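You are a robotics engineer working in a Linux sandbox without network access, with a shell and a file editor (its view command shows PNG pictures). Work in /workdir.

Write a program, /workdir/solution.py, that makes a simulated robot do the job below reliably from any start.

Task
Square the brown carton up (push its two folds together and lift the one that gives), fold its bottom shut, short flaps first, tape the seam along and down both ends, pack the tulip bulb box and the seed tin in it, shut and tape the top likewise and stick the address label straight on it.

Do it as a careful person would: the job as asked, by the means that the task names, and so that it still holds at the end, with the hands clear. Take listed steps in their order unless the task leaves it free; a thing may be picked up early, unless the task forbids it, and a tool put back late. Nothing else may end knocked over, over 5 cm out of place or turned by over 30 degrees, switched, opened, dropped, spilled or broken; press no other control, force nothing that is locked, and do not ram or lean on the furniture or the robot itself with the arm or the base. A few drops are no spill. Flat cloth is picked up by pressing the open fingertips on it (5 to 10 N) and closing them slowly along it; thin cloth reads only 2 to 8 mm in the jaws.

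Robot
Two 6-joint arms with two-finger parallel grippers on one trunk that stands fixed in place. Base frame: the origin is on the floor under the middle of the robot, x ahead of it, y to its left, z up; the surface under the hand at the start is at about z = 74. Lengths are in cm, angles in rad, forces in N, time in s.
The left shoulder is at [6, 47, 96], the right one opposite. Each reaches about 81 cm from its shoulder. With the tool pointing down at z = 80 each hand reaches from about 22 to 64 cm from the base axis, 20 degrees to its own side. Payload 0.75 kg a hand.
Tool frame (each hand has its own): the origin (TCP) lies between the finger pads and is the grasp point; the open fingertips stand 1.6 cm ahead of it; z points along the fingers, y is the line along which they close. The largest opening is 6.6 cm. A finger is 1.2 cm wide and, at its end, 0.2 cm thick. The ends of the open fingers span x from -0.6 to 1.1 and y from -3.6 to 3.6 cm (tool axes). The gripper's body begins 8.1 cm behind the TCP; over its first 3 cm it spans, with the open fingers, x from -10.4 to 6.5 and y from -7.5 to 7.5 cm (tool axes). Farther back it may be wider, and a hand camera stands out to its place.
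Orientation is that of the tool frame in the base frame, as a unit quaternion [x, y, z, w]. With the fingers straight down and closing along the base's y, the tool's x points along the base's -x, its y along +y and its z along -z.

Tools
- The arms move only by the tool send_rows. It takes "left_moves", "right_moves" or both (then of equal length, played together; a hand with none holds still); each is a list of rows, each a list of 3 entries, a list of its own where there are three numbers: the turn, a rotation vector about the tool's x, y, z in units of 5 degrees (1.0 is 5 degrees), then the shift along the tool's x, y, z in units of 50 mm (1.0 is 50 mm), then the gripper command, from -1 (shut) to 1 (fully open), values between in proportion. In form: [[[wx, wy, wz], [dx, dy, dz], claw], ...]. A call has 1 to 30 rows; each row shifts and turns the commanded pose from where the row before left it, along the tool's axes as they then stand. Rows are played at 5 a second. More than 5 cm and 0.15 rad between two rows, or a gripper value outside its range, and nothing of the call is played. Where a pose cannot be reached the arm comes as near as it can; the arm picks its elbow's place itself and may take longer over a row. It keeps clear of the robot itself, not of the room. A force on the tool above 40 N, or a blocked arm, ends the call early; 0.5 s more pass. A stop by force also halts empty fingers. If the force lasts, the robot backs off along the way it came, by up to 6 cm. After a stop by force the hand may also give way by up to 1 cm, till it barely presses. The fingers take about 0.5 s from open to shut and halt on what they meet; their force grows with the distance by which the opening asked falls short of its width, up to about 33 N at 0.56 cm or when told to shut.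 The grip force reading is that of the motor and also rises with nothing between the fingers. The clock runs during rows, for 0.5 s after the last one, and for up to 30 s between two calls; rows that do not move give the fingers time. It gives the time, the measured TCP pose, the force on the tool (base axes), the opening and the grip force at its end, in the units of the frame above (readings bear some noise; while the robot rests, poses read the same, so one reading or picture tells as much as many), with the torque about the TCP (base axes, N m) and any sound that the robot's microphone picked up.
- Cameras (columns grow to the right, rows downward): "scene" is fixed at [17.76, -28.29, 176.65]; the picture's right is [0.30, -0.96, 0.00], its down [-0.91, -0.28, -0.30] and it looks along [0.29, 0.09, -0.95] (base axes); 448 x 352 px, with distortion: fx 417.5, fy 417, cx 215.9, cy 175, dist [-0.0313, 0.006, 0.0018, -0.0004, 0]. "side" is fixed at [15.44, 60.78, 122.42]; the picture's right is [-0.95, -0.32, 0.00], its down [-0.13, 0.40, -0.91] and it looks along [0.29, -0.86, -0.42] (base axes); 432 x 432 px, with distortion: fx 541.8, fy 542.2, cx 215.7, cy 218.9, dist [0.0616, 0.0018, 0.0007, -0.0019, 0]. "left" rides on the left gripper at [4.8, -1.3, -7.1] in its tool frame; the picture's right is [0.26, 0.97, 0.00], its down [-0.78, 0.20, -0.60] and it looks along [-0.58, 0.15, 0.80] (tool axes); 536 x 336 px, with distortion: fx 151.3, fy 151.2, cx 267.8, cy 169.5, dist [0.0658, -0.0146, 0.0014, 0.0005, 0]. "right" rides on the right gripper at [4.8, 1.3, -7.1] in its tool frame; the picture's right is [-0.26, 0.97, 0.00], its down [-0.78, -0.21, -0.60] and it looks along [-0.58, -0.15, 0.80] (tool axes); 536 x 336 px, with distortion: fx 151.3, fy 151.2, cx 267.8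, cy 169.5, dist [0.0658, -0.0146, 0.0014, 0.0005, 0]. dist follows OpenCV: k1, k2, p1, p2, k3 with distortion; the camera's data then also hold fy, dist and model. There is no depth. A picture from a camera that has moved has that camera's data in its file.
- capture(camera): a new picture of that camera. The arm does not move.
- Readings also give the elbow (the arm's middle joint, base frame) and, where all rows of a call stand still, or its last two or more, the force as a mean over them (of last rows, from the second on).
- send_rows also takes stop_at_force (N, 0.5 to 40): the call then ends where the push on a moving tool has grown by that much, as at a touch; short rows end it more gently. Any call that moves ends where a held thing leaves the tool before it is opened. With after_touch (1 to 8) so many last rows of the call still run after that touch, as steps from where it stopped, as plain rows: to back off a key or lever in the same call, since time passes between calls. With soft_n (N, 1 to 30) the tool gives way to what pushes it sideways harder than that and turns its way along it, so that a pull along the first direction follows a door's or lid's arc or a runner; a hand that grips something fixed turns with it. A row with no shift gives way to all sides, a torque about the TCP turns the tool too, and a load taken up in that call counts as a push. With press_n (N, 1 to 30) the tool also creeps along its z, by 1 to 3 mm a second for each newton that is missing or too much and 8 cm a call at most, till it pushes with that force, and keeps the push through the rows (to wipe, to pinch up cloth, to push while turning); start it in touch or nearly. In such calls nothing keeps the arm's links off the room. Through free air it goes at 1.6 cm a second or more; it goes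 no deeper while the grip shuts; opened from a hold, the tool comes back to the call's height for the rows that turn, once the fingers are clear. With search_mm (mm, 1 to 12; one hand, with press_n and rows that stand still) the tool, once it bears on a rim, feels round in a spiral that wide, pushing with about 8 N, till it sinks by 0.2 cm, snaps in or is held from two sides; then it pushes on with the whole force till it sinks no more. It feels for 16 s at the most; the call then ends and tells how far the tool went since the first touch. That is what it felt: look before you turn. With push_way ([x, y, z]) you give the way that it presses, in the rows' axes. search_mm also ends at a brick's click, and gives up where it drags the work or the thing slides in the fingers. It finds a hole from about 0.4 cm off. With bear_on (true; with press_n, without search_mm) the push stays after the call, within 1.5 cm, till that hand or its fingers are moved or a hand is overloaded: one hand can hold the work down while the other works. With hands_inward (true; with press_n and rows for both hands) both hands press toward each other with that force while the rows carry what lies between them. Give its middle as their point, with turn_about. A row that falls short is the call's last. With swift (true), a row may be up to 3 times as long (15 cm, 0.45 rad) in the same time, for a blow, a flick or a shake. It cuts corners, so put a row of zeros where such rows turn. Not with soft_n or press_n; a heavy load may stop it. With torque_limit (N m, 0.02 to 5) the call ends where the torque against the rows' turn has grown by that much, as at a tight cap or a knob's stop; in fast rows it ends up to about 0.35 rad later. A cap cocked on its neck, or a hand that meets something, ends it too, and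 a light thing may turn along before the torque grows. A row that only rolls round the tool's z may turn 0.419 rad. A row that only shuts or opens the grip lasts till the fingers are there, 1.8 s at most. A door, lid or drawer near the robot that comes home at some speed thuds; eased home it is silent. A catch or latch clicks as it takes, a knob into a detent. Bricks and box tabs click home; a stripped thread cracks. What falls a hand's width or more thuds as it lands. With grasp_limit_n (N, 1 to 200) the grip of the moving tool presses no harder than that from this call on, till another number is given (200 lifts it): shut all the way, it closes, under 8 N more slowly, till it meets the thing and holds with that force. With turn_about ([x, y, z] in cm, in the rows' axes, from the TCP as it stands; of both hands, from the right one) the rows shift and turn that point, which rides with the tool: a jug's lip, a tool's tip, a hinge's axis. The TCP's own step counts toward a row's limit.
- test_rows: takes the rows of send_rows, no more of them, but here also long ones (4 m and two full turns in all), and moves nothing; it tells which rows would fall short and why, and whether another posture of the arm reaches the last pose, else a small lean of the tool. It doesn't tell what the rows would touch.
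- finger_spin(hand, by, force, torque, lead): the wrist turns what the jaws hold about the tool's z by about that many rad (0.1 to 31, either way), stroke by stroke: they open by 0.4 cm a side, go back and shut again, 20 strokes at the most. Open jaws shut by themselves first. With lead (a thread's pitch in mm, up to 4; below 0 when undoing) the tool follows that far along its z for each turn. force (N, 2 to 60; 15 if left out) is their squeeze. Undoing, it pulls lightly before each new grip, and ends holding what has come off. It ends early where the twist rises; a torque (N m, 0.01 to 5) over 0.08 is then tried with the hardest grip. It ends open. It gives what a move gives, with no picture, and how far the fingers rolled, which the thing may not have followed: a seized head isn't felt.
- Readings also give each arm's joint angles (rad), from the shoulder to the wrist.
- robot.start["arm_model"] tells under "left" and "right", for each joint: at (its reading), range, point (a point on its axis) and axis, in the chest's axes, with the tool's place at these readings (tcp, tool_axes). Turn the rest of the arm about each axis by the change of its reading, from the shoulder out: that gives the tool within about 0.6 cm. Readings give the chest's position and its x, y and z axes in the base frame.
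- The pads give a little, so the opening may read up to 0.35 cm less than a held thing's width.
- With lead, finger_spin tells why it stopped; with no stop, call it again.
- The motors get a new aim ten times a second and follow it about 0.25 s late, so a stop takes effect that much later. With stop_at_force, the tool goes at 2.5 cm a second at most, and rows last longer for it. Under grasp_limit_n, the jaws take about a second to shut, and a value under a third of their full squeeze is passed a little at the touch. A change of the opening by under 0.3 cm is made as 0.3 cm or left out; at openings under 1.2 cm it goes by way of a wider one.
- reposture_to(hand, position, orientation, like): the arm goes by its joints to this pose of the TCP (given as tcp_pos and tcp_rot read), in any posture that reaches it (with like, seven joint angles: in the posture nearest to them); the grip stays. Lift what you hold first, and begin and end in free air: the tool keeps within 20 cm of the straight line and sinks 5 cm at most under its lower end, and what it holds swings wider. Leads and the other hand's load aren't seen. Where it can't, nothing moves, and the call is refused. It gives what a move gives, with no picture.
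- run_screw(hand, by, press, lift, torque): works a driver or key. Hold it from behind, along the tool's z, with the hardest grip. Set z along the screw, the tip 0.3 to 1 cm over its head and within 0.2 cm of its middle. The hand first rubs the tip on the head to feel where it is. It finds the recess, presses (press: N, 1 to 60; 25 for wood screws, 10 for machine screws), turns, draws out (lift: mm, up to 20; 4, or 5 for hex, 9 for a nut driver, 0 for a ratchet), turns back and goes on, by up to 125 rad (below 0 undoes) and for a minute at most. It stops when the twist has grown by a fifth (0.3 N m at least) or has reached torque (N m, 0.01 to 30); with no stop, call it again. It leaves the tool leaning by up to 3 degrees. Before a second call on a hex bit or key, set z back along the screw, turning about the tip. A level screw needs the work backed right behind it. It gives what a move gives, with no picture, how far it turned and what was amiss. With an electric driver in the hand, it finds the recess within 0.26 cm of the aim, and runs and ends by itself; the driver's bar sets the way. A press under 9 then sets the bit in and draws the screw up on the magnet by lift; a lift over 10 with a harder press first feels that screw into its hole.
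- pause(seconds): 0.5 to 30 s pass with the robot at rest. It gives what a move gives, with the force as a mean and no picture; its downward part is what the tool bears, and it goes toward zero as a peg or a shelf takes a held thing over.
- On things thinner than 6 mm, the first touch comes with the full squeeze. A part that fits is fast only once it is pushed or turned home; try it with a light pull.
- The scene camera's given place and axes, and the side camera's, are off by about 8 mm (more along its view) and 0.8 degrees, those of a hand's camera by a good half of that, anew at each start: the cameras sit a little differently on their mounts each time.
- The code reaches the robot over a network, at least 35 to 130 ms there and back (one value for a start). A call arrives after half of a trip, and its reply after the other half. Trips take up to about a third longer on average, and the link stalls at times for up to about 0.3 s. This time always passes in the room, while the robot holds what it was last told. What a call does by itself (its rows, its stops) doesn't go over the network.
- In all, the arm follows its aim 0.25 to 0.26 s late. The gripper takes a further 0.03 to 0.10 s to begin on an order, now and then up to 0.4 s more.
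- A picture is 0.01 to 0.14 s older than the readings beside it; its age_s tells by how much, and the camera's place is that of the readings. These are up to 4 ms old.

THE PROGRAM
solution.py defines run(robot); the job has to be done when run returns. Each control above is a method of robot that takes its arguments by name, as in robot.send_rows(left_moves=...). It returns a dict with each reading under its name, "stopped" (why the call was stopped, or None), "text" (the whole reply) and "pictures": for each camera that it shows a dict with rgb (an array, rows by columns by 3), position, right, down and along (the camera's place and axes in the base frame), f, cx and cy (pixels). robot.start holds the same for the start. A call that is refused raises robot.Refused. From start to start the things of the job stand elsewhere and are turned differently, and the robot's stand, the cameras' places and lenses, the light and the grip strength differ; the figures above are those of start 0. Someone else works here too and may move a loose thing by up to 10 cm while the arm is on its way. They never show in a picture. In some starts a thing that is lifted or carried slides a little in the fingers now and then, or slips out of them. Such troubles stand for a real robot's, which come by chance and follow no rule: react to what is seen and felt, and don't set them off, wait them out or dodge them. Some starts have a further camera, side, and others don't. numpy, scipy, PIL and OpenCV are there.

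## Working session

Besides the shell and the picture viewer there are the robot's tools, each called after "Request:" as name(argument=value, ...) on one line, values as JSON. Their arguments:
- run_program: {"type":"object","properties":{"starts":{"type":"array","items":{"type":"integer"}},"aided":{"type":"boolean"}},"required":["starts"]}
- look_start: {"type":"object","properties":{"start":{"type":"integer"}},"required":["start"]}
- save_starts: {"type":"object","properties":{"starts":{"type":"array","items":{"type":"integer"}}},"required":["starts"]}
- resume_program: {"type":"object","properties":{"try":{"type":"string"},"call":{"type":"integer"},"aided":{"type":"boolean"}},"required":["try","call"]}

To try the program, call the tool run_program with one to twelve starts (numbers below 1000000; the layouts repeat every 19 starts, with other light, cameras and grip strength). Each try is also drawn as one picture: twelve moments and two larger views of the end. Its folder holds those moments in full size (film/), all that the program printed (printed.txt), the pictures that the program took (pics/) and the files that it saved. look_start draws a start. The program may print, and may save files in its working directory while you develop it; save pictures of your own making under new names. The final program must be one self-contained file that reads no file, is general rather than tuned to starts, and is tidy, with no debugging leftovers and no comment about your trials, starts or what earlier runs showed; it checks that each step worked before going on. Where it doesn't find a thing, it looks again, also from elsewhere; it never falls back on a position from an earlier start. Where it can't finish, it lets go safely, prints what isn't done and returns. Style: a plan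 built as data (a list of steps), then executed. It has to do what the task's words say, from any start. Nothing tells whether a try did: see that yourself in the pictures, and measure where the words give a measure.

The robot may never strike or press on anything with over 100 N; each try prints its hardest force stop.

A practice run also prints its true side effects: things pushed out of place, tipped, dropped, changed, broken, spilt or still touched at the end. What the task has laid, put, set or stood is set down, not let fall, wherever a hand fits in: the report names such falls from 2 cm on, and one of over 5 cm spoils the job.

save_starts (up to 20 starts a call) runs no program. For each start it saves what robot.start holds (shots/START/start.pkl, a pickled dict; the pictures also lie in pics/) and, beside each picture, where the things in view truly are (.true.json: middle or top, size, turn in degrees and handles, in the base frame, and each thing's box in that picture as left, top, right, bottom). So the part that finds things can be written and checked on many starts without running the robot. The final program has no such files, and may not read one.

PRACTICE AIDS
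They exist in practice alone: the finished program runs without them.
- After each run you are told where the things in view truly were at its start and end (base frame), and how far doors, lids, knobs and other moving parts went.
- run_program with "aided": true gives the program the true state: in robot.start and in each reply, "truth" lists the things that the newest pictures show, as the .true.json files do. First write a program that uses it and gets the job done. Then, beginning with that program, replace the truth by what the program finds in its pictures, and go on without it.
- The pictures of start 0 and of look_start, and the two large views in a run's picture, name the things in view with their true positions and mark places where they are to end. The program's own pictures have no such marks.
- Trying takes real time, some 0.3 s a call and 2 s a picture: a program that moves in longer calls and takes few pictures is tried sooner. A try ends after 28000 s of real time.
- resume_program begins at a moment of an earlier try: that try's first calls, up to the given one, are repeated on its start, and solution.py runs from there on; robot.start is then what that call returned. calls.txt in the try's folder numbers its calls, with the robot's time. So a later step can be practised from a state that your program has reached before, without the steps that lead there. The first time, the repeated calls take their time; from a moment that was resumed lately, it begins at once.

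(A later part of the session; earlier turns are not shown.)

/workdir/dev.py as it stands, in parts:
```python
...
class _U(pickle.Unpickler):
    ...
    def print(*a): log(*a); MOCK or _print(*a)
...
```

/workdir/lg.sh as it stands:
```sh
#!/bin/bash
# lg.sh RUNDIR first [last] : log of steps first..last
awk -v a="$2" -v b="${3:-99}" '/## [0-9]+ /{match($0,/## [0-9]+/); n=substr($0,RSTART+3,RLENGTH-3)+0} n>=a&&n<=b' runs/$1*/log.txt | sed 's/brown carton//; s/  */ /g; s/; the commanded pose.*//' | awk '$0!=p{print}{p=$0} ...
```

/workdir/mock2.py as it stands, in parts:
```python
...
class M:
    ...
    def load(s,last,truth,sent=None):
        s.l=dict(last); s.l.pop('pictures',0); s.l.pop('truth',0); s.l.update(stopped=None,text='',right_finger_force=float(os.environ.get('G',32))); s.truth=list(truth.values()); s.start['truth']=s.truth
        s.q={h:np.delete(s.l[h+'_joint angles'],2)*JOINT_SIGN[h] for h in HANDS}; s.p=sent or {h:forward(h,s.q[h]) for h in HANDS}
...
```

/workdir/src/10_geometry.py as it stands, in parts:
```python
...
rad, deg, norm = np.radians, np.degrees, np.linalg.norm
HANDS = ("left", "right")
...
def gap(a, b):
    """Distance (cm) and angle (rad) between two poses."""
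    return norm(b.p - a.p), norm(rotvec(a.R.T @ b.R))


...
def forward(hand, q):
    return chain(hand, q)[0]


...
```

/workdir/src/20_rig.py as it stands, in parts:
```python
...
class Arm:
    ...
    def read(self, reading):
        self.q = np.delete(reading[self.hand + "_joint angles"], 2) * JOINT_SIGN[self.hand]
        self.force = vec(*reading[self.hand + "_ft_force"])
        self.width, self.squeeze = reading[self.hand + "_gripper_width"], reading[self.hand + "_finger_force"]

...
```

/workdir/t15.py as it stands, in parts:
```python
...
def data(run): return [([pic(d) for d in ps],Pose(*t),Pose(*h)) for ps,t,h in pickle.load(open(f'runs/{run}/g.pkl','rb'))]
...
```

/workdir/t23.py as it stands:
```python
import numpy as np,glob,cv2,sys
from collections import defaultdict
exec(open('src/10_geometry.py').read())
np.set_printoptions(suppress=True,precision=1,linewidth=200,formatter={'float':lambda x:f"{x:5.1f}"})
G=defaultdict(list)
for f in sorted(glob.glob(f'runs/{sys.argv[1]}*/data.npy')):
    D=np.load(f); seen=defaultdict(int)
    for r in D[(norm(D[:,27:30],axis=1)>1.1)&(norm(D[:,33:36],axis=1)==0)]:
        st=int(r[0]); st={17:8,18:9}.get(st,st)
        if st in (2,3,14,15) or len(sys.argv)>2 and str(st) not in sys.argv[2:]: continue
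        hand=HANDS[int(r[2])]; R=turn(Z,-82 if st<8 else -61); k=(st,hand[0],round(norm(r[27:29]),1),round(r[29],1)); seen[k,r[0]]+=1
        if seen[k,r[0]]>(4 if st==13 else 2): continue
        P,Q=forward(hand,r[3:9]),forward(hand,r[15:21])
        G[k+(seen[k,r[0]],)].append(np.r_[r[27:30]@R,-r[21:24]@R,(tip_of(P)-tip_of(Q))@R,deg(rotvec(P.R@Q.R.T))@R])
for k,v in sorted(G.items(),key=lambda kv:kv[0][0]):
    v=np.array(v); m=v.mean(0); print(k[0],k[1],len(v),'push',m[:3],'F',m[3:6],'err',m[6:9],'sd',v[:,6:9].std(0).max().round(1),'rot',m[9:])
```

```bash
cd /workdir && for s in 10 12 3; do echo "=== $s"; W=150 ./lg.sh 101_start$s 5 5 | head -40; done; echo; echo ==== OLD; W=150 ./lg.sh 100_start8 5 5 | head -30
```

```text
=== 10
## 5 push the folds together and lift one
 see lying carton (35.3,2.0,-74) [1.7] m=0.98 #127 | front err [0.4 0.3] 0.5
 [ 133 ["stopped in row 8 (left hand): the force on the tool changed by as much as was asked
 [ 136 ["stopped in row 9 (right hand): the force on the tool changed by as much as was asked
 floor 0.0 -0.0
 l tip [35.2 2.7 74. ] err [-0.09 0.02 0.04] [ 0.4 0.3 -0.4] F [-8. 20. 0.] w 0.0
 r tip [ 45.7 -32.9 74.1] err [0.15 0.71 0.23] [ 0.3 -0.4 0.5] F [ 4. -16. -3.] w 0.0
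 l tip [35.2 2.7 74. ] err [ 0.03 -0.02 0.07] [ 0.2 0. -0.2] F [-5. 18. -2.] w 0.0
 r tip [ 45.6 -32.5 76.3] err [0.58 0.65 0.9 ] [ 0.5 -1.5 0.6] F [ 6. -17. -1.] w 0.0
 l tip [35.2 2.7 74. ] err [ 0.07 0.14 -0.01] [ 0.3 0.1 -0.2] F [-2. 9. -2.] w 0.0
 r tip [ 45. -30.6 82.2] err [ 0.84 -0.22 0.98] [ 0.5 -1.8 -0.5] F [ 4. -11. 0.] w 0.0
 [ 143 ['stopped in row 14 (right hand): the arm was blocked (hand on something outside)
Trouble with 'push the folds together and lift one': stopped in row 14 (right hand): the arm was blocked (hand on something outside)
## 5 push the folds together and lift one
 see lying carton (35.6,1.2,-71) [2.4] m=0.98 #150 | front err [0.3 0.3] 0.1
 see lying carton (35.6,1.2,-71) [1.9] m=0.98 #150 | front err [0.3 0.3] 0.2
 [ 159 ["stopped in row 6 (left hand): the force on the tool changed by as much as was asked
 [ 162 ["stopped in row 10 (right hand): the force on the tool changed by as much as was asked
 floor 0.0 0.0
 l tip [35. 2.6 74. ] err [-0.13 -0.1 0.05] [ 0.3 -0. -0.3] F [-7. 17. 1.] w 0.0
 r tip [ 47.3 -32.4 74.1] err [-0.1 0.52 0.19] [ 0.6 0.5 -0.1] F [ 7. -14. -2.] w 0.0
 l tip [35. 2.6 74. ] err [-0.28 -0.14 0.03] [ 0.4 0.1 -0.3] F [-7. 19. -1.] w 0.0
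 r tip [ 47.1 -32. 76.3] err [0.46 0.61 0.96] [ 1.3 -0.8 0.1] F [ 8. -15. -0.] w 0.0
 l tip [35.1 2.6 74. ] err [-0.33 -0.37 0.09] [-0.3 -0.1 -0.3] F [-0. 2. 1.] w 0.0
 r tip [ 46.5 -30.1 82.2] err [ 0.85 -0.46 0.99] [ 0.4 -1.4 -0.3] F [ 4. -11. 0.] w 0.0
 [ 169 ['stopped in row 14 (right hand): the arm was blocked (hand on something outside)
Trouble with 'push the folds together and lift one': stopped in row 14 (right hand): the arm was blocked (hand on something outside)
## 5 push the folds together and lift one
 see lying carton (35.4,1.1,-68) [2.3] m=0.98 #176 | front err [0.3 0.3] 0.0
 see lying carton (35.4,1.1,-68) [1.9] m=0.98 #176 | front err [0.3 0.3] 0.1
 [ 182 ["stopped in row 8 (left hand): the force on the tool changed by as much as was asked
 [ 185 ["stopped in row 10 (right hand): the force on the tool changed by as much as was asked
 floor 0.0 -0.0
 l tip [35.2 1.8 74. ] err [-0.07 -0.07 0.06] [ 0.2 0.1 -0.1] F [-5. 16. -1.] w 0.0
 r tip [ 49.1 -32.6 74.1] err [0.05 0.59 0.31] [ 1. -0.1 0.3] F [ 11. -13. -2.] w 0.0
 l tip [35.2 1.8 74. ] err [-0.06 -0.13 0.08] [ 0.1 -0.1 -0.1] F [-6. 16. -2.] w 0.0
 r tip [ 49. -32.2 76.3] err [0.45 0.55 0.95] [ 1.5 -0.8 -0.4] F [ 5. -15. 1.] w 0.0
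 l tip [35.1 1.8 74. ] err [-0.25 -0.02 0. ] [ 0.2 0.4 -0.4] F [-3. 6. 0.] w 0.0
 r tip [ 48.2 -30.4 82.2] err [ 0.79 -0.08 1.19] [ 0.6 -1.8 -0. ] F [ 4. -10. -1.] w 0.0
 [ 192 ['stopped in row 14 (right hand): the arm was blocked (hand on something outside)
=== 12
## 5 push the folds together and lift one
 see lying carton (36.9,-10.2,-90) [1.6] m=0.97 #109 | c=[ 36.7 -29. 74.4] yaw=-91 ez=0.00 a=[ 1. -0.02 0. ] front err [0. 0.6] 0.8
 [ 118 ["stopped in row 7 (left hand): the force on the tool changed by as much as was asked
 [ 121 ["stopped in row 9 (right hand): the force on the tool changed by as much as was asked
 floor -0.1 -0.1
 l tip [36.9 -8.9 73.9] err [-0.35 -0.07 -0.04] [ 0.3 -0.2 -0.6] F [-1. 16. 0.] w 0.0
 r tip [ 36.8 -46. 74. ] err [0.22 0.39 0.23] [ 0.1 -0.6 0.8] F [ -1. -19. -2.] w 0.0
 l tip [36.9 -8.9 73.9] err [-0.38 -0.05 -0.05] [ 0.4 -0.1 -0.4] F [-1. 18. 3.] w 0.0
 r tip [ 36.8 -45.6 76.3] err [0.6 0.32 0.63] [-0.1 -1.6 1.2] F [ -0. -22. -1.] w 0.0
 l tip [36.9 -8.9 73.9] err [-0.44 -0.09 -0.06] [ 0.2 0.3 -0.4] F [-1. 6. 5.] w 0.0
 r tip [ 36.8 -43.6 82.2] err [ 0.7 -0.72 0.74] [-0.2 -1.9 -0.5] F [ -0. -14. 1.] w 0.0
 [ 128 ['stopped in row 13 (right hand): the arm was blocked (hand on something outside)
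Trouble with 'push the folds together and lift one': stopped in row 13 (right hand): the arm was blocked (hand on something outside)
## 5 push the folds together and lift one
 see lying carton (37.0,-10.8,-87) [1.4] m=0.93 #135 | c=[ 37.8 -29.6 74.4] yaw=-88 ez=0.00 a=[1. 0.03 0. ] front err [0. 0.7] 1.0
 see lying carton (37.0,-10.8,-87) [1.5] m=0.92 #135 | c=[ 37.8 -29.6 74.4] yaw=-88 ez=0.00 a=[1. 0.03 0. ] front err [0. 0.7] 0.9
 see lying carton (38.7,-10.0,-95) [1.5] m=0.96 #150 | c=[ 37.1 -28.8 74.6] yaw=-96 ez=0.00 a=[ 1. -0.1 0. ] front err [0.1 0.7] 1.4
 [ 159 ["stopped in row 7 (left hand): the force on the tool changed by as much as was asked
 [ 162 ["stopped in row 8 (right hand): the force on the tool changed by as much as was asked
 floor -0.0 -0.1
 l tip [38.8 -8.6 74. ] err [0.11 0.09 0.34] [ 0.2 -0.1 -0.3] F [ 1. 15. 1.] w 0.0
 r tip [ 35.9 -45.6 74. ] err [0.49 0.63 0.46] [ 0.4 -0.9 -0.1] F [ 1. -18. -2.] w 0.0
 l tip [38.8 -8.6 74. ] err [0.92 0.53 0.32] [ 0.1 -0.2 0.6] F [ 4. 15. -2.] w 0.0
 r tip [ 35.9 -45.2 76.3] err [0.61 0.99 0.79] [ 0.5 -1.2 0.5] F [ 1. -17. -0.] w 0.0
 l tip [38.8 -8.6 74. ] err [0.71 0.46 0.29] [ 0.1 -0. 0.6] F [-0. 9. 4.] w 0.0
 r tip [ 36.1 -43.2 82.2] err [ 0.65 -0.09 0.86] [ 0.3 -1.6 -0.2] F [ -1. -10. -1.] w 0.0
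 l tip [38.8 -8.6 74. ] err [2.82 2.18 0.19] [ 0.9 -0.1 2. ] F [ 3. 14. 4.] w 0.0
 r tip [ 36.7 -35.9 87.8] err [ 1.35 -3.32 1.54] [-1.3 -2.7 -3.2] F [ -6. -25. 8.] w 0.0
 see lying carton (38.6,-9.0,-95) [1.6] m=0.97 #178 | c=[ 36.9 -27.8 74.4] yaw=-96 ez=0.00 a=[ 1. -0.1 0. ] front err [0. 0.7] 1.3
Trouble with 'push the folds together and lift one': the fold did not give
## 5 push the folds together and lift one
 see lying carton (38.6,-9.0,-95) [1.5] m=0.98 #182 | c=[ 36.9 -27.8 74.4] yaw=-96 ez=0.00 a=[ 1. -0.1 0. ] front err [0. 0.7] 1.3
 [ 189 ["stopped in row 9 (left hand): the force on the tool changed by as much as was asked
 [ 192 ["stopped in row 8 (right hand): the force on the tool changed by as much as was asked
 floor -0.0 -0.1
 l tip [38.6 -8.3 74. ] err [ 0.38 0.18 -0.06] [-0. -0.2 -0.3] F [ 4. 12. -2.] w 0.0
 r tip [ 35.6 -45.2 74. ] err [0.13 0.83 0.43] [ 0.5 -0.3 -0.2] F [ -2. -17. -3.] w 0.0
 l tip [38.6 -8.3 74. ] err [ 0.71 0.44 -0.12] [-0. -0.1 0.1] F [ 4. 14. 2.] w 0.0
 r tip [ 35.7 -44.9 76.3] err [0.88 0.88 0.85] [ 0.6 -1.6 0.6] F [ 1. -20. -0.] w 0.0
 l tip [38.6 -8.3 74. ] err [ 0.3 0.37 -0.09] [ 0.6 -0.1 -0.1] F [-2. 11. 6.] w 0.0
=== 3
## 5 push the folds together and lift one
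 see lying carton (35.0,-3.9,-85) [3.6] m=0.98 #124 | front err [0.4 0.5] -0.0
 [ 133 ["stopped in row 10 (left hand): the force on the tool changed by as much as was asked
 [ 136 ["stopped in row 9 (right hand): the force on the tool changed by as much as was asked
 floor -0.1 -0.0
 l tip [35.1 -3.2 73.9] err [-0.41 -0.13 -0. ] [ 0.3 0.2 -0.5] F [-0. 17. 2.] w 0.0
 r tip [ 38.2 -40.1 74.1] err [0.38 0.38 0.31] [ 0.2 -0.6 0.6] F [ 3. -18. -2.] w 0.0
 l tip [35.1 -3.2 73.9] err [-0.25 -0.07 0.1 ] [ 0.3 0. -0.4] F [-2. 16. -1.] w 0.0
 r tip [ 38.2 -39.8 76.3] err [0.93 0.58 0.86] [ 0.6 -1.9 1. ] F [ 6. -17. -1.] w 0.0
 l tip [35. -3.2 73.9] err [-0.33 -0.28 0.3 ] [-0. -0. -0.6] F [-3. 9. -1.] w 0.0
 r tip [ 38. -37.8 82.2] err [0.33 0.92 0.81] [ 1. -1.4 0.8] F [ 1. -4. -2.] w 0.0
 l tip [35. -3.2 73.9] err [-0.48 -0.42 0.09] [ 0.2 -0.3 -0.9] F [ 3. -3. -3.] w 0.0
 r tip [ 37.4 -30.5 87.8] err [0.1 0.77 1. ] [ 0.9 -1.9 0.6] F [-1. -3. -1.] w 0.0
 see lying carton (35.1,-3.3,-86) [22.4] m=0.98 #152 | front err [0.5 0.5] 0.4
== 6 call 152 t 248

==== OLD
## 5 push the folds together and lift one
 see lying carton (33.4,-3.6,-80) [1.7] m=0.98 #113 | front err [0.2 0.1] -0.1
 [ 119 ["stopped in row 7 (left hand): the force on the tool changed by as much as was asked
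 [ 122 ["stopped in row 9 (right hand): the force on the tool changed by as much as was asked
 floor 0.0 -0.2
 l tip [33.2 -2.6 74. ] err [-0.15 -0.04 0.02] [-0.3 0.3 -0.4] F [-4. 23. 12.] w 0.0
 r tip [ 39.5 -39.2 73.9] err [0.52 0.76 0.54] [ 2.7 -0.8 -3.6] F [ 8. -26. -2.] w 0.0
 l tip [33.2 -2.6 74. ] err [-0.09 -0.09 0.04] [-0.5 0.4 0.2] F [-4. 22. 7.] w 0.0
 r tip [ 39.5 -39.1 75.8] err [1.01 1.11 1.19] [ 3.9 -1.7 -4. ] F [ 5. -24. 2.] w 0.0
 l tip [33.2 -2.6 74. ] err [-0.07 -0.11 0.02] [-0.4 0.1 0.1] F [-2. 7. 2.] w 0.0
 r tip [ 39.1 -36.8 82.2] err [0.45 1.6 1.14] [ 3.4 -1.5 -2. ] F [ 1. -8. -0.] w 0.0
 l tip [33.2 -2.6 74. ] err [-0.17 -0.03 0. ] [ 0.1 -0.1 -0.6] F [ 4. -3. -4.] w 0.0
 r tip [ 37.9 -29.6 87.8] err [-0.09 1.3 1.03] [ 2.6 -0.9 -0.5] F [-1. -2. -3.] w 0.0
 see lying carton (33.5,-2.5,-81) [24.1] m=1.00 #138 | front err [0.3 0.1] 0.2
== 6 call 138 t 230
```

```bash
cd /workdir && python3 t23.py 101 5 6; echo; python3 t23.py 100 5 6
```

```text
5 l 6 push [  0.0   0.0  -9.0] F [ -1.9  -0.7  -1.4] err [ -0.0   0.0   0.0] sd 0.1 rot [  0.1   0.1  -0.1]
5 l 6 push [  0.0   0.0  -9.0] F [  1.9   0.7  -1.3] err [ -0.0   0.0   0.0] sd 0.1 rot [  0.1   0.1  -0.2]
5 l 6 push [ 21.4  -0.9  -9.0] F [ 18.0  -0.2  -0.4] err [  0.0  -0.2   0.0] sd 0.2 rot [  0.1   0.2  -0.5]
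5 r 6 push [-23.8   1.0   0.0] F [-18.3   0.0   2.4] err [ -0.5   0.3   0.3] sd 0.2 rot [  0.5   0.2   0.5]
5 r 6 push [-23.8   1.0   0.0] F [-19.2   0.1   1.6] err [ -0.4   0.4   0.6] sd 0.2 rot [  1.1   0.3   0.4]
5 l 6 push [  7.6  -0.3  -7.0] F [  8.7   1.0  -0.3] err [  0.1  -0.3   0.2] sd 0.2 rot [ -0.0   0.1  -0.5]
5 r 6 push [-10.9   0.5   0.0] F [ -9.0   0.4   0.9] err [ -0.1   0.6   0.8] sd 0.8 rot [  1.5   0.2   0.1]
5 l 3 push [ 22.9  -1.6  -9.0] F [ 18.5   0.9  -1.4] err [ -0.0  -0.0   0.2] sd 0.1 rot [  0.0   0.2  -0.3]
5 r 3 push [-25.5   1.8   0.0] F [-17.3  -0.2   1.9] err [ -0.5   0.3   0.3] sd 0.3 rot [  0.3   0.5  -0.0]
5 r 3 push [-25.5   1.8   0.0] F [-17.5   1.7   2.6] err [ -0.5   0.4   0.6] sd 0.1 rot [  0.6   0.6  -0.1]
5 l 3 push [  7.5  -0.5  -7.0] F [  6.8  -0.5  -3.3] err [ -0.1   0.2   0.1] sd 0.5 rot [  0.0  -0.1   0.0]
5 r 3 push [-10.8   0.8   0.0] F [-11.3   0.5   0.6] err [  0.4   0.7   0.9] sd 0.2 rot [  1.4   0.0  -0.3]
5 l 3 push [ 24.4  -2.0  -9.0] F [ 16.5  -2.1   0.7] err [ -0.1   0.2   0.0] sd 0.2 rot [  0.0   0.2  -0.1]
5 r 3 push [-27.2   2.2   0.0] F [-16.7   0.8   2.0] err [ -0.7   0.4   0.4] sd 0.3 rot [  0.6   0.6   0.1]
5 r 3 push [-27.2   2.2   0.0] F [-17.0   1.2   2.4] err [ -0.6   0.5   0.6] sd 0.2 rot [  0.9   0.8  -0.3]
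5 r 3 push [  0.0   0.0  -9.0] F [ -2.3   4.0 -25.9] err [ -0.0  -0.0   0.5] sd 0.0 rot [  0.2   0.1  -0.3]
5 r 3 push [  0.0   0.0  -9.0] F [ -7.6  10.4 -22.6] err [  0.1   0.2   0.5] sd 0.1 rot [ -0.1   0.1   0.1]
5 l 3 push [ 26.3  -2.5  -9.0] F [ 21.7  -0.0  -0.1] err [ -0.2   0.3   0.1] sd 0.5 rot [ -0.1   0.1  -0.0]
5 r 3 push [-29.3   2.8   0.0] F [-18.3   1.3   2.3] err [ -0.8   0.6   0.4] sd 0.3 rot [  0.9   0.6   0.0]
5 r 3 push [-29.3   2.8   0.0] F [-19.3   1.6   2.9] err [ -0.7   0.7   0.6] sd 0.3 rot [  1.3   0.8  -0.4]
5 l 4 push [  4.2  -0.2  -7.0] F [  0.7  -3.1   1.1] err [ -0.2   0.4   0.1] sd 1.6 rot [  0.2   0.2   0.0]
5 r 4 push [ -6.0   0.3   0.0] F [ -7.6   2.5  -0.9] err [  0.3   0.3   1.1] sd 1.8 rot [  1.8   0.0  -0.5]
6 l 3 push [  0.0   0.0  -6.0] F [ -1.0  -1.7  -0.0] err [  0.0   0.0   0.0] sd 0.2 rot [  0.2   0.1  -0.2]
6 l 3 push [  2.4  -0.0  -6.0] F [ -0.0  -1.7   0.7] err [  0.1   0.0   0.0] sd 0.1 rot [  0.3   0.3  -0.1]
6 r 3 push [ -4.0   0.0   0.0] F [ -2.2  -0.0   2.3] err [ -0.2   0.4   0.8] sd 0.1 rot [  1.3   0.2  -0.0]
6 l 3 push [  1.8  -0.0   0.0] F [ -0.4  -1.3   3.5] err [  0.0   0.1   0.2] sd 0.2 rot [  0.2  -0.1  -0.0]
6 r 3 push [ -3.0   0.0   0.0] F [ -3.3   3.2  -2.4] err [ -0.2   0.4   0.6] sd 0.1 rot [  1.0   0.2  -0.1]
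6 l 2 push [  2.5  -0.0   0.0] F [  6.9   2.1  -2.6] err [  0.5   0.0   1.1] sd 0.1 rot [  0.6  -0.6  -0.3]
6 r 2 push [ -3.0   0.0   0.0] F [ -0.3  -4.0  -0.1] err [ -0.2   0.0   0.5] sd 0.1 rot [  0.8   0.0   0.4]
6 r 3 push [ -4.0   0.0  -7.0] F [ -1.5  -1.3  -1.5] err [ -0.3  -0.1   0.4] sd 0.2 rot [  0.6  -0.0   0.3]
6 r 3 push [ -4.0   0.0  -7.0] F [ -1.6   2.6  -2.2] err [ -0.5  -0.0   0.1] sd 0.1 rot [  0.6   0.0   0.7]

5 l 6 push [  0.0   0.0  -7.0] F [ -1.3   0.1  -1.7] err [ -0.1  -0.1   0.0] sd 0.1 rot [  0.3   0.3  -0.6]
5 l 6 push [  0.0   0.0  -7.0] F [ -2.3  -0.7  -2.7] err [ -0.1  -0.0  -0.0] sd 0.1 rot [  0.4   0.4  -0.7]
5 l 6 push [ 11.0  -0.2  -7.0] F [ 23.1   0.0  -5.9] err [ -0.1   0.1   0.0] sd 0.3 rot [ -0.4  -0.2   0.1]
5 r 6 push [-13.0   0.2   0.0] F [-25.3  -0.1   0.0] err [ -0.7   0.5   0.5] sd 0.3 rot [  0.7   2.7  -3.6]
5 r 6 push [-13.0   0.2   0.0] F [-23.7  -0.5   1.5] err [ -0.9   0.8   0.7] sd 0.2 rot [  1.3   3.5  -4.4]
5 l 6 push [  4.8  -0.1  -5.0] F [  6.9  -0.9  -1.5] err [ -0.0   0.1   0.0] sd 0.2 rot [ -0.0  -0.2   0.1]
5 r 6 push [ -6.0   0.1   0.0] F [ -8.4  -0.1  -0.2] err [ -1.3   0.7   1.0] sd 0.2 rot [  1.5   2.9  -2.0]
5 l 6 push [  2.4  -0.0  -5.0] F [ -3.9  -3.8   2.8] err [ -0.0   0.0   0.0] sd 0.2 rot [  0.3   0.0  -0.4]
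5 r 6 push [ -3.0   0.0   0.0] F [ -2.9   1.4   1.6] err [ -1.3   0.2   1.0] sd 0.2 rot [  1.3   2.2  -0.5]
6 l 6 push [  0.0   0.0  -4.0] F [  0.9   0.1  -0.7] err [  0.0   0.2   0.1] sd 0.1 rot [  0.7   0.4  -0.4]
6 l 6 push [  1.6  -0.0  -4.0] F [  1.6  -1.1  -1.2] err [  0.2   0.1   0.1] sd 0.2 rot [  0.9   0.4  -0.4]
6 r 6 push [ -2.0   0.0   0.0] F [ -2.2   0.0   2.5] err [ -0.5   0.5   1.0] sd 0.1 rot [  1.2   1.1  -0.6]
6 l 6 push [  1.2  -0.0   0.0] F [  0.5  -1.2   0.8] err [  0.3   0.2   0.6] sd 0.2 rot [  0.4  -0.6   0.0]
6 r 6 push [ -1.5   0.0   0.0] F [ -3.4   3.8  -1.6] err [ -0.4   0.2   0.7] sd 0.2 rot [  0.7   0.8  -0.5]
6 l 5 push [  1.5   0.0   0.0] F [  6.3   2.2  -2.4] err [  0.5   0.0   0.8] sd 0.1 rot [  0.2  -0.8  -0.1]
6 r 5 push [ -1.5  -0.0   0.0] F [  0.3  -5.1   0.9] err [ -0.5   0.2   0.7] sd 0.1 rot [  0.7   0.9  -0.2]
6 r 6 push [ -2.0   0.0  -6.0] F [  0.2  -2.7  -2.8] err [ -0.3   0.0   0.5] sd 0.2 rot [  0.6   0.4   0.0]
6 r 6 push [ -2.0   0.0  -6.0] F [ -1.8   3.0  -2.7] err [ -0.6  -0.1   0.1] sd 0.3 rot [  0.5   0.1   0.5]
```

```bash
cd /workdir && diff /tmp/src_100/20_rig.py src/20_rig.py; diff /tmp/src_100/10_geometry.py src/10_geometry.py; diff /tmp/src_100/55_square.py src/55_square.py | cut -c1-200
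```

```text
15,17d14
<     lever = np.zeros(3)  # where the push acts, in the tool's frame
<     heft = np.zeros(3)  # weight times lever of what is held, in the tool's frame
< 
25a23
>         self.bear()
27a26,29
>     def bear(self, weight=0, centre=0 * Z, lever=0 * Z):
>         """Note what the hand holds: its weight, and where that and the push act in the tool's frame."""
>         self.weight, self.centre, self.lever = weight, centre, lever
> 
38c40
<         self.width = reading[self.hand + "_gripper_width"]
---
>         self.width, self.squeeze = reading[self.hand + "_gripper_width"], reading[self.hand + "_finger_force"]
82c84
<         wrench = np.r_[self.push, skew(R @ self.lever) @ self.push + skew(R @ self.heft) @ Z]
---
>         wrench = sum(np.r_[force, skew(R @ at) @ force] for force, at in ((self.push, self.lever), (self.weight * Z, self.centre)))
84c86
<         give[0] = np.clip(give[0], *vec(-4, 4) / norm(p - SHOULDER[self.hand]))  # more would count as a blocked arm
---
>         give[0] = np.clip(give[0], *vec(-4.5, 4.5) / norm(p - SHOULDER[self.hand]))  # more would count as a blocked arm
158c158
< STIFFNESS = vec(43, 265, 227, 10.4, 37.1, 10.4)  # N m / rad
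---
> STIFFNESS = vec(80, 320, 320, 60, 200, 11)  # N m / rad
29c29
< def astride_fold(flat, angle, sink=0.8):
---
> def astride_fold(flat, angle, sink=0.6):
53c53
<     rig.press(right=-8 * Z)
---
>     rig.press(right=-9 * Z)
81c81
<     rig.press(left=-7 * Z)
---
>     rig.press(left=-9 * Z)
87c87
<     rig.press(rows=6, left=0.85 * force * along - 7 * Z, right=-force * along)
---
>     rig.press(rows=6, left=0.9 * force * along - 9 * Z, right=-force * along)
89,90c89,90
<     rig.move(right=at_right_fold(flat, -0.3, 1.8, right_pitches[0]), step=0.4)
<     rig.move(right=[at_right_fold(flat, -0.3, 1.8, pitch) for pitch in right_pitches[1:]], swing=0.02, hold=2)
---
>     rig.move(right=at_right_fold(flat, -0.6, 2.3, right_pitches[0]), step=0.4)
>     rig.move(right=[at_right_fold(flat, -0.6, 2.3, pitch) for pitch in right_pitches[1:]], swing=0.02, hold=2)
92c92
<     for angles, push in ((range(15, 36, 5), 6), (range(40, 71, 5), 3)):
---
>     for angles, push in ((range(15, 36, 5), 11), (range(40, 71, 5), 6)):
94c94
<                  right=[rising(a) for a in angles], step=1, push={"left": 0.8 * push * along - 5 * Z, "right": -push * along})
---
>                  right=[rising(a) for a in angles], step=1, push={"left": 0.7 * push * along - 7 * Z, "right": -push * along})
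117c117
<              push={"left": -4 * (first < 55) * Z})
---
>              push={"left": -6 * (first < 55) * Z})
119c119
<     for last, push, down in ((55, 2, 4), (100, 1.5, 0)):
---
>     for last, push, down in ((55, 4, 6), (100, 3, 0)):
124c124
<                      push={"left": 0.8 * push * along - down * Z, "right": -push * along})
---
>                      push={"left": 0.6 * push * along - down * Z, "right": -push * along})
128,129c128,129
<         rig.move(left=behind_left_fold(moved, -0.9, 0.3, 100), right=astride_fold(moved, 100), step=1, push={"left": 1.5 * along})
<     rig.press(right=-2 * along - 6 * Z)
---
>         rig.move(left=behind_left_fold(moved, -0.9, 0.3, 100), right=astride_fold(moved, 100), step=1, push={"left": 2.5 * along})
>     rig.press(right=-4 * along - 7 * Z)
```

```bash
cd /workdir && cat src/65_tape.py; sed -n 1,153p src/45_job.py
```

```text
# ---------------------------------------------------------------- taping

def take_gun(job):
    """Pinch the handle from above, lift it so that the gun swings down in the pinch, and show it to the cameras."""
    rig, gun, hanging = job.rig, job.gun, held_pose(*HELD)

    def hand(s, z, pitch=90, az=0):
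        return Pose(gun.at(1 + s, 0, 1 + z), aim(gun.yaw + az, pitch))

    def way(az):
        return [hand(0, 20), hand(0, 0), hand(2, 14, 85, 0.3 * az), hand(6, 24, 65, az), hand(8, 28, 45, az),
                hand(9, 32, 15, az), *[with_gun(hanging, job.box, *stage) for stage in ((22, 4, -15, -6), (18, 3, -10, -6))]]

    outward = azimuth(gun.p - SHOULDER["right"])
    path = best_way(rig.right, (way(wrap(outward + off - gun.yaw)) for off in (45, 55, 35, 70, 20)))
    rig.right.grip = 1
    rig.fly(right=path)
    rig.move(right=hand(0, 3))
    rig.settle("right")
    rig.move(right=path[1], step=1)
    rig.jaws(rows=5, limit=200, right=-1)
    expect(1.8 < rig.right.width < 2.8, "the fingers missed the tape gun's handle")
    rig.move(right=path[2:5], step=2.5, push={"right": GUN_WEIGHT * Z})
    rig.right.push = 0 * Z
    job.hold_gun(hanging)
    dip = deg(np.arccos(min(PAD_GRIP * rig.right.squeeze / (GUN_WEIGHT * GUN_CENTRE[0]), 0.75)))
    pitch = dip - HELD[0] + 2
    for _ in range(3):
        rig.move(right=[Pose(path[5].p, aim(azimuth(path[5].R[:, 2]), pitch)), *path[6:]], step=2.5, hold=2)
        job.find_gun_in_hand()
        pitch -= HELD[0] - job.slant
        if job.slant > HELD[0] - 3:
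            break
        rig.move(right=path[6], step=2.5)


def gun_over(box, s, z, lean, t=0):
    """The gun's pose with the roller's middle at a point over the seam; it leans back by lean."""
    R = box.R @ turn(Y, -lean) @ np.column_stack([-Z, -X, Y])
    return Pose(box.at(s, t, z) - R @ ROLLER, R)


def with_gun(held, box, *stage):
    gun = gun_over(box, *stage)
    R = gun.R @ held.R.T
    return Pose(gun.p - R @ held.p, R)


class Strip:
    """Lays one strip: up the left end, along the seam, down the right end. Each 2 cm that stick are heard to rip."""

    WALL, TOP = LONG + CARD / 2 + ROLLER_RADIUS, CARD / 2 + ROLLER_RADIUS
    APPROACH = (20, 6, -20, -6), (8, 6, -15, -8), (-12, 5, -8, -8), (-15.5, 3, -5, -6)

    def __init__(self, job):
        self.job, self.rig, self.box = job, job.rig, job.box
        self.stage, self.side, self.width = (-15, -5, 0), 0.0, job.rig.right.width

    def hand(self, *stage):
        return with_gun(self.job.held, self.box, *stage)

    @property
    def roller(self):
        pose = self.rig.right.pose
        return self.box.local(pose.p + pose.R @ self.rig.right.lever)

    @property
    def lag(self):
        """How far the roller has given way, told by how far the handle has forced the jaws apart."""
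        return np.interp(self.rig.right.width - self.width, (0.01, 0.04, 0.8), (0.6, 1.7, 7.5))

    def roll(self, s, z, lean, along=0, down=0, step=0.7, **options):
        """Move the roller, keeping it over the seam and pushing with these forces; give the number of rips."""
        stages = np.linspace(self.stage, (s, z, lean), int(abs(lean - self.stage[2]) / 6) + 2)[1:]
        self.stage, self.rig.heard = stages[-1], ""
        self.rig.move(right=[self.hand(*stage, self.side) for stage in stages], step=step,
                      push={"right": self.box.way(along, 0, -down)}, **options)
        self.side = np.clip(self.side - 0.5 * self.roller[1], -1.2, 1.2)
        self.job.trace("roller")
        return self.rig.heard.count("rip")

    def start(self):
        self.rig.move(step=2.5, right=[self.hand(*stage) for stage in (*self.APPROACH, (-15.5, -2, 0, -2), self.stage)])
        self.rig.settle("right", within=0.2)
        self.roll(-self.WALL - 0.5, -5, -2)
        bite, rips = 2.2, 0  # the gun gives way in the pinch
        for z in (-5, -4.4, -3.6, -2.6, -1.2):
            rips += self.roll(bite - self.WALL, z, 1, 5, hold=int(not rips))
            bite += 0.7 * (not rips)
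        rips += self.roll(0.8 - self.WALL, -0.3, -2, 2)
        expect(rips > 1, "the tape did not stick to the left end")
        for s in (0.6 - self.WALL, -9):
            self.roll(s, self.TOP + 0.4, -4)

    def run_along(self):
        force = 9
        rips = self.roll(-8.8, self.TOP - 0.2, -4, 0, force, hold=1)
        expect(self.roller[2] > self.TOP - 1, "the roller is not on the carton")
        shift_hold(self.rig, "left", beside_seam(self.box), 20, grip=-1)
        for s in np.linspace(-6.6, 9.4, 7):
            force = np.clip(force + 0.5 * (6 - self.rig.right.force[2]), 5, 18)
            rips += self.roll(s, self.TOP - 0.2, -6, 1, force)
            expect(self.lag < 3, "the roller has stuck")
        rips += self.roll(10, self.TOP + 0.3, -8)
        expect(rips > 4, "the tape did not stick to the seam")
        self.roll(self.WALL + 1.5, self.TOP + 1, -70, step=2.5)

    def finish(self):
        z = self.lag - 1.3
        self.roll(self.WALL + 1.7, z, -90, step=2)
        force, rips = 6, 0
        for z in np.arange(z, -6, -0.6):
            more = self.roll(self.WALL, z, -90, -force)
            rips, force = rips + more, force if rips + more else min(force + 1.5, 12)
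            if self.roller[2] - self.lag < (-3.1 if more else -5):
                break
        expect(rips > 0, "the tape did not stick to the right end")
        for lean in (-50, -40, -32, -24, -16):
            self.roll(self.WALL, -4.3, lean, -4, step=2)
            if "snap" in self.rig.heard:
                break
        self.rig.move(right=self.hand(self.WALL + 6, -3, lean), step=1.5, push={"right": 0 * Z})
        expect("snap" in self.rig.heard, "the blade did not cut the tape")

    def withdraw(self):
        """Take the gun off the carton from wherever it is."""
        stages = [stage for stage in self.APPROACH[::-1] if stage[0] > min(self.roller[0], 20) - 7]
        self.rig.move(right=[self.hand(*stage) for stage in stages], step=2, push={"right": 0 * Z})


def return_gun(job):
    """Stand the gun on its nose and lower the handle till it lies as it lay."""
    rig, gun = job.rig, job.places["gun"]
    reach = (NOSE - job.held.R[:, 0] @ (PINCH * Z - job.held.p)) * X

    def hand(dip, pitch, az, up=0):
        pinch = gun.at(NOSE) + (up + 0.8 * sin(dip)) * Z - aim(gun.yaw + az, dip - 90) @ reach
        R = aim(gun.yaw + az, pitch)
        return Pose(pinch - PINCH * R[:, 2], R)

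    def way(pitch, az):
        return [*[hand(66, 66 - job.slant, az, up) for up in (8, 2)],
                *[hand(dip, np.interp(dip, (0, 66), (pitch, 66 - job.slant)), np.interp(dip, (0, 30), (0.3 * az, az)))
                  for dip in range(66, -1, -11)]]

    Strip(job).withdraw()
    path = best_way(rig.right, (way(pitch, az) for az in (0, 15, 30) for pitch in (70, 52, 90)), onward=True)
    rig.move(right=path[:2], step=2.5)
    rig.settle("right", within=0.3)
    job.trace("gun")
    rig.right.bear()
    rig.move(right=path[2:], step=1.5)
    job.trace("gun")
    rig.jaws(rows=4, right=0.6)
    job.held = None
    rig.move(right=shifted(rig.right.target, 14 * Z))
    rig.park("right")


def tape_at_ends(job):
    """How far (cm) the tape runs down each end wall, as the hand cameras see it."""
    rig, box = job.rig, job.box
    rig.left.grip = rig.right.grip = 1
    rig.fly(**{hand: box.tool(side * (LONG + 5), 0, 3, 90 + 90 * side, 65) for hand, side in zip(HANDS, (-1, 1))})
    rig.stay(*HANDS, rows=2)
    pictures = [job.eyes.look(hand) for hand in HANDS]
    rig.park()


# ---------------------------------------------------------------- finding the things

LOOKOUT = {"left": tip(vec(24, 14, 108), aim(-25, 78)), "right": tip(vec(26, -38, 108), aim(0, 78))}
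ALL_ROUND = range(-180, 180, 10)
OPEN, CREASED, SHUT = (0, 0, 0, 0), (0, 0, 53, 53), (90, 90, 90, 90)  # angles of an end's flaps
HELD = 34, 0, 0.2, 0.5, 0, 0  # how the gun mostly hangs in the pinch


def held_pose(angle, along, across, up, roll, yaw):
    """The gun in the tool's frame, swung by angle from the fingers' line."""
    R = turn(Y, angle - 90) @ rot(rad(vec(roll, 0, yaw)))
    return Pose(R @ vec(along, across, up), R)


class Job:
    """The robot and what is known of the things on its table."""

    def __init__(self, robot):
        self.rig = Rig(robot)
        self.eyes = Eyes(self.rig)
        self.attempt = 0  # of the step at hand
        self.table = self.leaflet = self.label = self.gun = None
        self.flat, self.angle = None, 0  # the lying carton's left fold, and how far it is raised
        self.box = None  # the middle of the standing carton's upper creases
        self.held, self.slant = None, 0  # the gun in the right hand, and its angle to the fingers
        self.holding = False  # whether the left hand holds the flaps down
        self.items = {}
        self.places = {}  # where the carton is to be for each stage, and where the gun belongs
        self.label_grip = None  # azimuth and pitch of the fingers that hold the label

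    def views(self, lookouts=HANDS):
        """The scene camera's picture, then those of the hands, raised over the table."""
        yield self.eyes.look()
        for hand in lookouts:
            self.rig.fly(**{hand: LOOKOUT[hand]})
            self.rig.stay(hand, rows=2)
            picture = self.eyes.look(hand)
            self.rig.park(hand)
            yield picture

    def find(self, name, seek, needed, lookouts=HANDS):
        for picture in self.views(lookouts):
            place, extras, match = seek(picture)
            self.report(name, place, extras, match, picture)
            if match >= needed:
                return place, extras
        raise Trouble(f"the {name} is not to be seen")

    def fixtures(self, with_gun=True):
        return [STAND, *self.leaflet, *feeder_blocks(self.label), *(gun_blocks(self.gun) if with_gun else ())]

    def find_table(self):
        """The table's outline, and the leaflet that leans at its back."""
        picture, grid = self.eyes.look(), floor_grid()
        wood = morph(morph(is_green(picture.sample(picture.log, grid)), cv2.MORPH_CLOSE, 3), cv2.MORPH_OPEN, 7)
        if wood.sum() * CELL**2 < 1500:
            raise Trouble("the table is not to be seen")
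        self.table = ConvexHull(grid[wood, :2]).equations
        pale = (picture.sample(picture.shades["pale"], grid) > 0) & (self.inland(grid) > 0)
        for block in feeder_blocks(self.label):
            pale &= block.distance(grid, level=True) > 5
        sheet, self.leaflet = largest(morph(pale, cv2.MORPH_CLOSE, 3)), []
        if sheet.sum() * CELL**2 > 130:
            middle, (s, t), yaw = cv2.minAreaRect(grid[sheet, :2].astype(np.float32))
            self.leaflet = [Block(Place(vec(*middle, TABLE) + 0.5 * z * X, yaw), both_ways(s / 2), both_ways(t / 2), (0, z + 4))
                            for z in (0, 4, 8, 12)]

    def inland(self, points):
        """How far within the table's outline points lie."""
        return -(points[..., :2] @ self.table[:, :2].T + self.table[:, 2]).max(-1)

    def find_label(self):
        self.label, _ = self.find("label", lambda picture: locate(
            [picture], label_shape, search(picture, feeder_shape(), LABEL_LEVEL, ALL_ROUND)), 0.65)

    def find_gun(self):
        self.gun, _ = self.find("tape gun", lambda picture: locate(
            [picture], gun_shape, search(picture, gun_shape()[:2], GUN_LEVEL, ALL_ROUND)), 0.55, ["right"])

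    def seek_item(self, picture, item):
        near = [(block, 7) for block in self.leaflet] + [(block, 1) for block in feeder_blocks(self.label)]
        near += [(item_block(TULIPS, self.items[TULIPS]), 1)] if item == TIN else []

        def barred(points):
            return np.any([self.inland(points) < -1, *[block.distance(points, level=True) < by for block, by in near]], 0)

        guesses = [search(picture, item_shape(item), TABLE, range(0, 180, 10) if item.oblong else [0], barred)]
        guesses += [self.items[item]] if item in self.items else []
        return max((locate([picture], lambda: item_shape(item), guess) for guess in guesses), key=lambda found: found[2])

    def find_item(self, item):
        self.items[item], _ = self.find(item.name, lambda picture: self.seek_item(picture, item), 0.7)
        return self.items[item]

    def confirm_item(self, item):
        """Make sure, from the left hand just over it, that an item is still where it was seen."""
        picture, place = self.eyes.look("left"), self.items[item]
        seen, _, match = locate([picture], lambda: item_shape(item), place)
        self.report(item.name, seen, (), match, picture)
        if match < 0.3 or norm(seen.p - place.p) > 0.9 or item.oblong and abs(seen.yaw - place.yaw) > 8:
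            raise Trouble(f"the {item.name} has been moved")

    def find_lying_carton(self):
        """From one side, raised walls can look like a shifted carton; so a fit near what is expected counts for more."""
        angles = (2,) if self.angle < 8 else (2, 15, 23, 33, 48, 68, 87, 105)

        def merit(found):
            place, (angle,), match = found
            return match - (min(0.03 * norm(place.p - self.flat.p) + 0.003 * abs(angle - self.angle), 0.15) if self.flat else 0)

        def seek(picture):
            return max((locate([picture], tube_shape, search(picture, tube_shape(angle), TABLE, range(-135, -39, 5)),
                               [angle], (3, 3, 10, min(angle / 2, 6))) for angle in angles), key=merit)

        self.flat, (self.angle,) = self.find("lying carton", seek, 0.6)

    def find_box(self, near, flaps, lookouts=HANDS):
        """Look for the standing carton near a place, then all over; give its shear."""
        level, shut = near.p[2], flaps == SHUT
        spread = 2, 2, 8, 4 if flaps == OPEN and level == ON_FLAPS else 1, *[0.1 if shut else 3] * 4, 0.4, 0.4
        top = [("card", cuboid(both_ways(LONG), both_ways(WIDE), 0))]

        def seek(picture):
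            guesses = near, search(picture, top, level, near.yaw + np.arange(-60, 61, 10))
            return max((locate([picture], lambda *x: box_shape(level, *x), guess, (0, *flaps, 0, 0), spread)
                        for guess in guesses), key=lambda found: found[2])

        self.box, extras = self.find("standing carton", seek, 0.45 if shut else 0.28, lookouts)
        self.flaps = flaps
        return extras[0]

    def find_gun_in_hand(self):
        """See how far the gun has swung in the pinch, from above and from between the left fingers."""
        tool, pictures = self.rig.right.pose, [self.eyes.look(), self.eyes.look("left")]
        shape = gun_shape() + [("card", cuboid((21, 24.3), (-2.2, -2), (-2.4, 2.4)))]

        def model(x):
            held = held_pose(*x)
            return [(shade, (corners @ held.R.T + held.p) @ tool.R.T + tool.p) for shade, corners in shape]

        x, match = max((fit(pictures, model, vec(angle, *HELD[1:]), (8, 0.5, 0.2, 0.3, 1.5, 1.5))
                        for angle in range(20, 70, 8)), key=lambda found: found[1])
        self.report("held", None, x, match, pictures[0])
        if match < 0.12:
            raise Trouble("the tape gun is not to be seen in the hand")
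        self.hold_gun(held_pose(*x))

    def hold_gun(self, held):
        self.held = held
        self.slant = deg(np.arctan2(held.R[0, 0], held.R[2, 0]))
        self.rig.right.bear(GUN_WEIGHT, *[held.p + held.R @ point for point in (GUN_CENTRE, ROLLER)])
```

```bash
cd /workdir && cat > t28.py <<'E'
import numpy as np,glob,cv2,sys
exec(open('src/10_geometry.py').read())
np.set_printoptions(suppress=True,precision=1,linewidth=200,formatter={'float':lambda x:f"{x:5.1f}"})
R=[]
for f in sorted(glob.glob('runs/*/data.npy')):
    D=np.load(f)
    if D.ndim<2: continue
    for r in D[norm(D[:,27:30],axis=1)>1.1]:
        h=HANDS[int(r[2])]; d,a=gap(forward(h,r[3:9]),forward(h,r[9:15]))
        R.append((d,deg(a),f[5:17],int(r[0]),h,deg(r[9:15]-r[3:9]),norm(r[21:24])))
for h in HANDS:
  for r in sorted([r for r in R if r[4]==h],key=lambda r:-r[0])[:8]: print(f"{r[0]:.1f} {r[1]:.1f}",*r[2:6],round(r[6]))
print()
for h in HANDS:
  for r in sorted([r for r in R if r[4]==h and r[2][:3]=='101'],key=lambda r:-r[0])[:4]: print(f"{r[0]:.1f} {r[1]:.1f}",*r[2:6],round(r[6]))
E
python3 t28.py; grep -h "blocked" runs/*/log.txt | grep -v Trouble | cut -c1-260 | sed 's/.*stopped in row [0-9]* //' | sort | uniq -c
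```

```text
6.9 7.5 100_start12/ 11 left [ -0.7   3.7   2.1   4.0   0.7  -0.2] 27
6.2 6.7 100_start3/d 11 left [ -0.0   3.5   1.7   4.0   0.3  -0.2] 26
6.0 4.4 101_start12/ 5 left [ -4.8  -0.4  -0.7  -1.9  -1.3  -0.6] 22
5.6 5.0 101_start6/d 9 left [ -4.6  -2.0   0.3  -1.1   0.4   0.1] 11
5.5 4.9 100_start9/d 9 left [ -4.4  -1.9  -0.2  -0.8   0.4  -0.1] 11
5.4 3.8 101_start12/ 5 left [ -4.2  -0.8  -0.6  -2.0  -0.8  -0.7] 13
5.3 4.2 101_start4/d 5 left [ -4.8  -0.5  -1.1  -2.8  -0.7   0.2] 21
5.2 3.9 101_start4/d 5 left [ -4.9  -0.6  -1.3  -2.5  -0.7  -0.5] 22
6.0 4.9 100_start10/ 5 right [  6.6  -1.3  -0.3   3.7  -0.0   0.3] 22
5.7 4.2 100_start10/ 5 right [  6.3  -0.3  -0.5   3.8  -0.3   0.5] 22
5.7 4.6 100_start10/ 5 right [  6.2  -1.0   0.1   3.6   0.4   0.1] 22
5.4 5.8 101_start14/ 13 right [  6.6  -1.4  -0.3   1.3   0.3   1.1] 20
5.2 6.0 101_start14/ 13 right [  6.1  -1.6  -0.7   1.4   0.5   0.7] 18
5.2 3.8 101_start10/ 5 right [  5.6  -1.0   0.1   2.5   0.4   0.8] 15
5.2 5.1 100_start9/d 13 right [  5.9  -1.7   0.1   1.6   0.5   1.3] 21
5.2 4.3 100_start9/d 5 right [  6.8  -0.8  -0.3   3.6  -0.4   0.7] 25

6.0 4.4 101_start12/ 5 left [ -4.8  -0.4  -0.7  -1.9  -1.3  -0.6] 22
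5.6 5.0 101_start6/d 9 left [ -4.6  -2.0   0.3  -1.1   0.4   0.1] 11
5.4 3.8 101_start12/ 5 left [ -4.2  -0.8  -0.6  -2.0  -0.8  -0.7] 13
5.3 4.2 101_start4/d 5 left [ -4.8  -0.5  -1.1  -2.8  -0.7   0.2] 21
5.4 5.8 101_start14/ 13 right [  6.6  -1.4  -0.3   1.3   0.3   1.1] 20
5.2 6.0 101_start14/ 13 right [  6.1  -1.6  -0.7   1.4   0.5   0.7] 18
5.2 3.8 101_start10/ 5 right [  5.6  -1.0   0.1   2.5   0.4   0.8] 15
5.1 3.6 101_start10/ 5 right [  5.6  -1.0   0.0   3.0   0.5   1.0] 18
      2 (left hand): the arm was blocked (hand on something outside); the commanded pose is now the measured one'] ]
      1 (left hand): the arm was blocked; the commanded pose is now the measured one'] ]
      7 (right hand): the arm was blocked (hand on something outside); the commanded pose is now the measured one'] ]
      6 (right hand): the arm was blocked; the commanded pose is now the measured one'] ]
```

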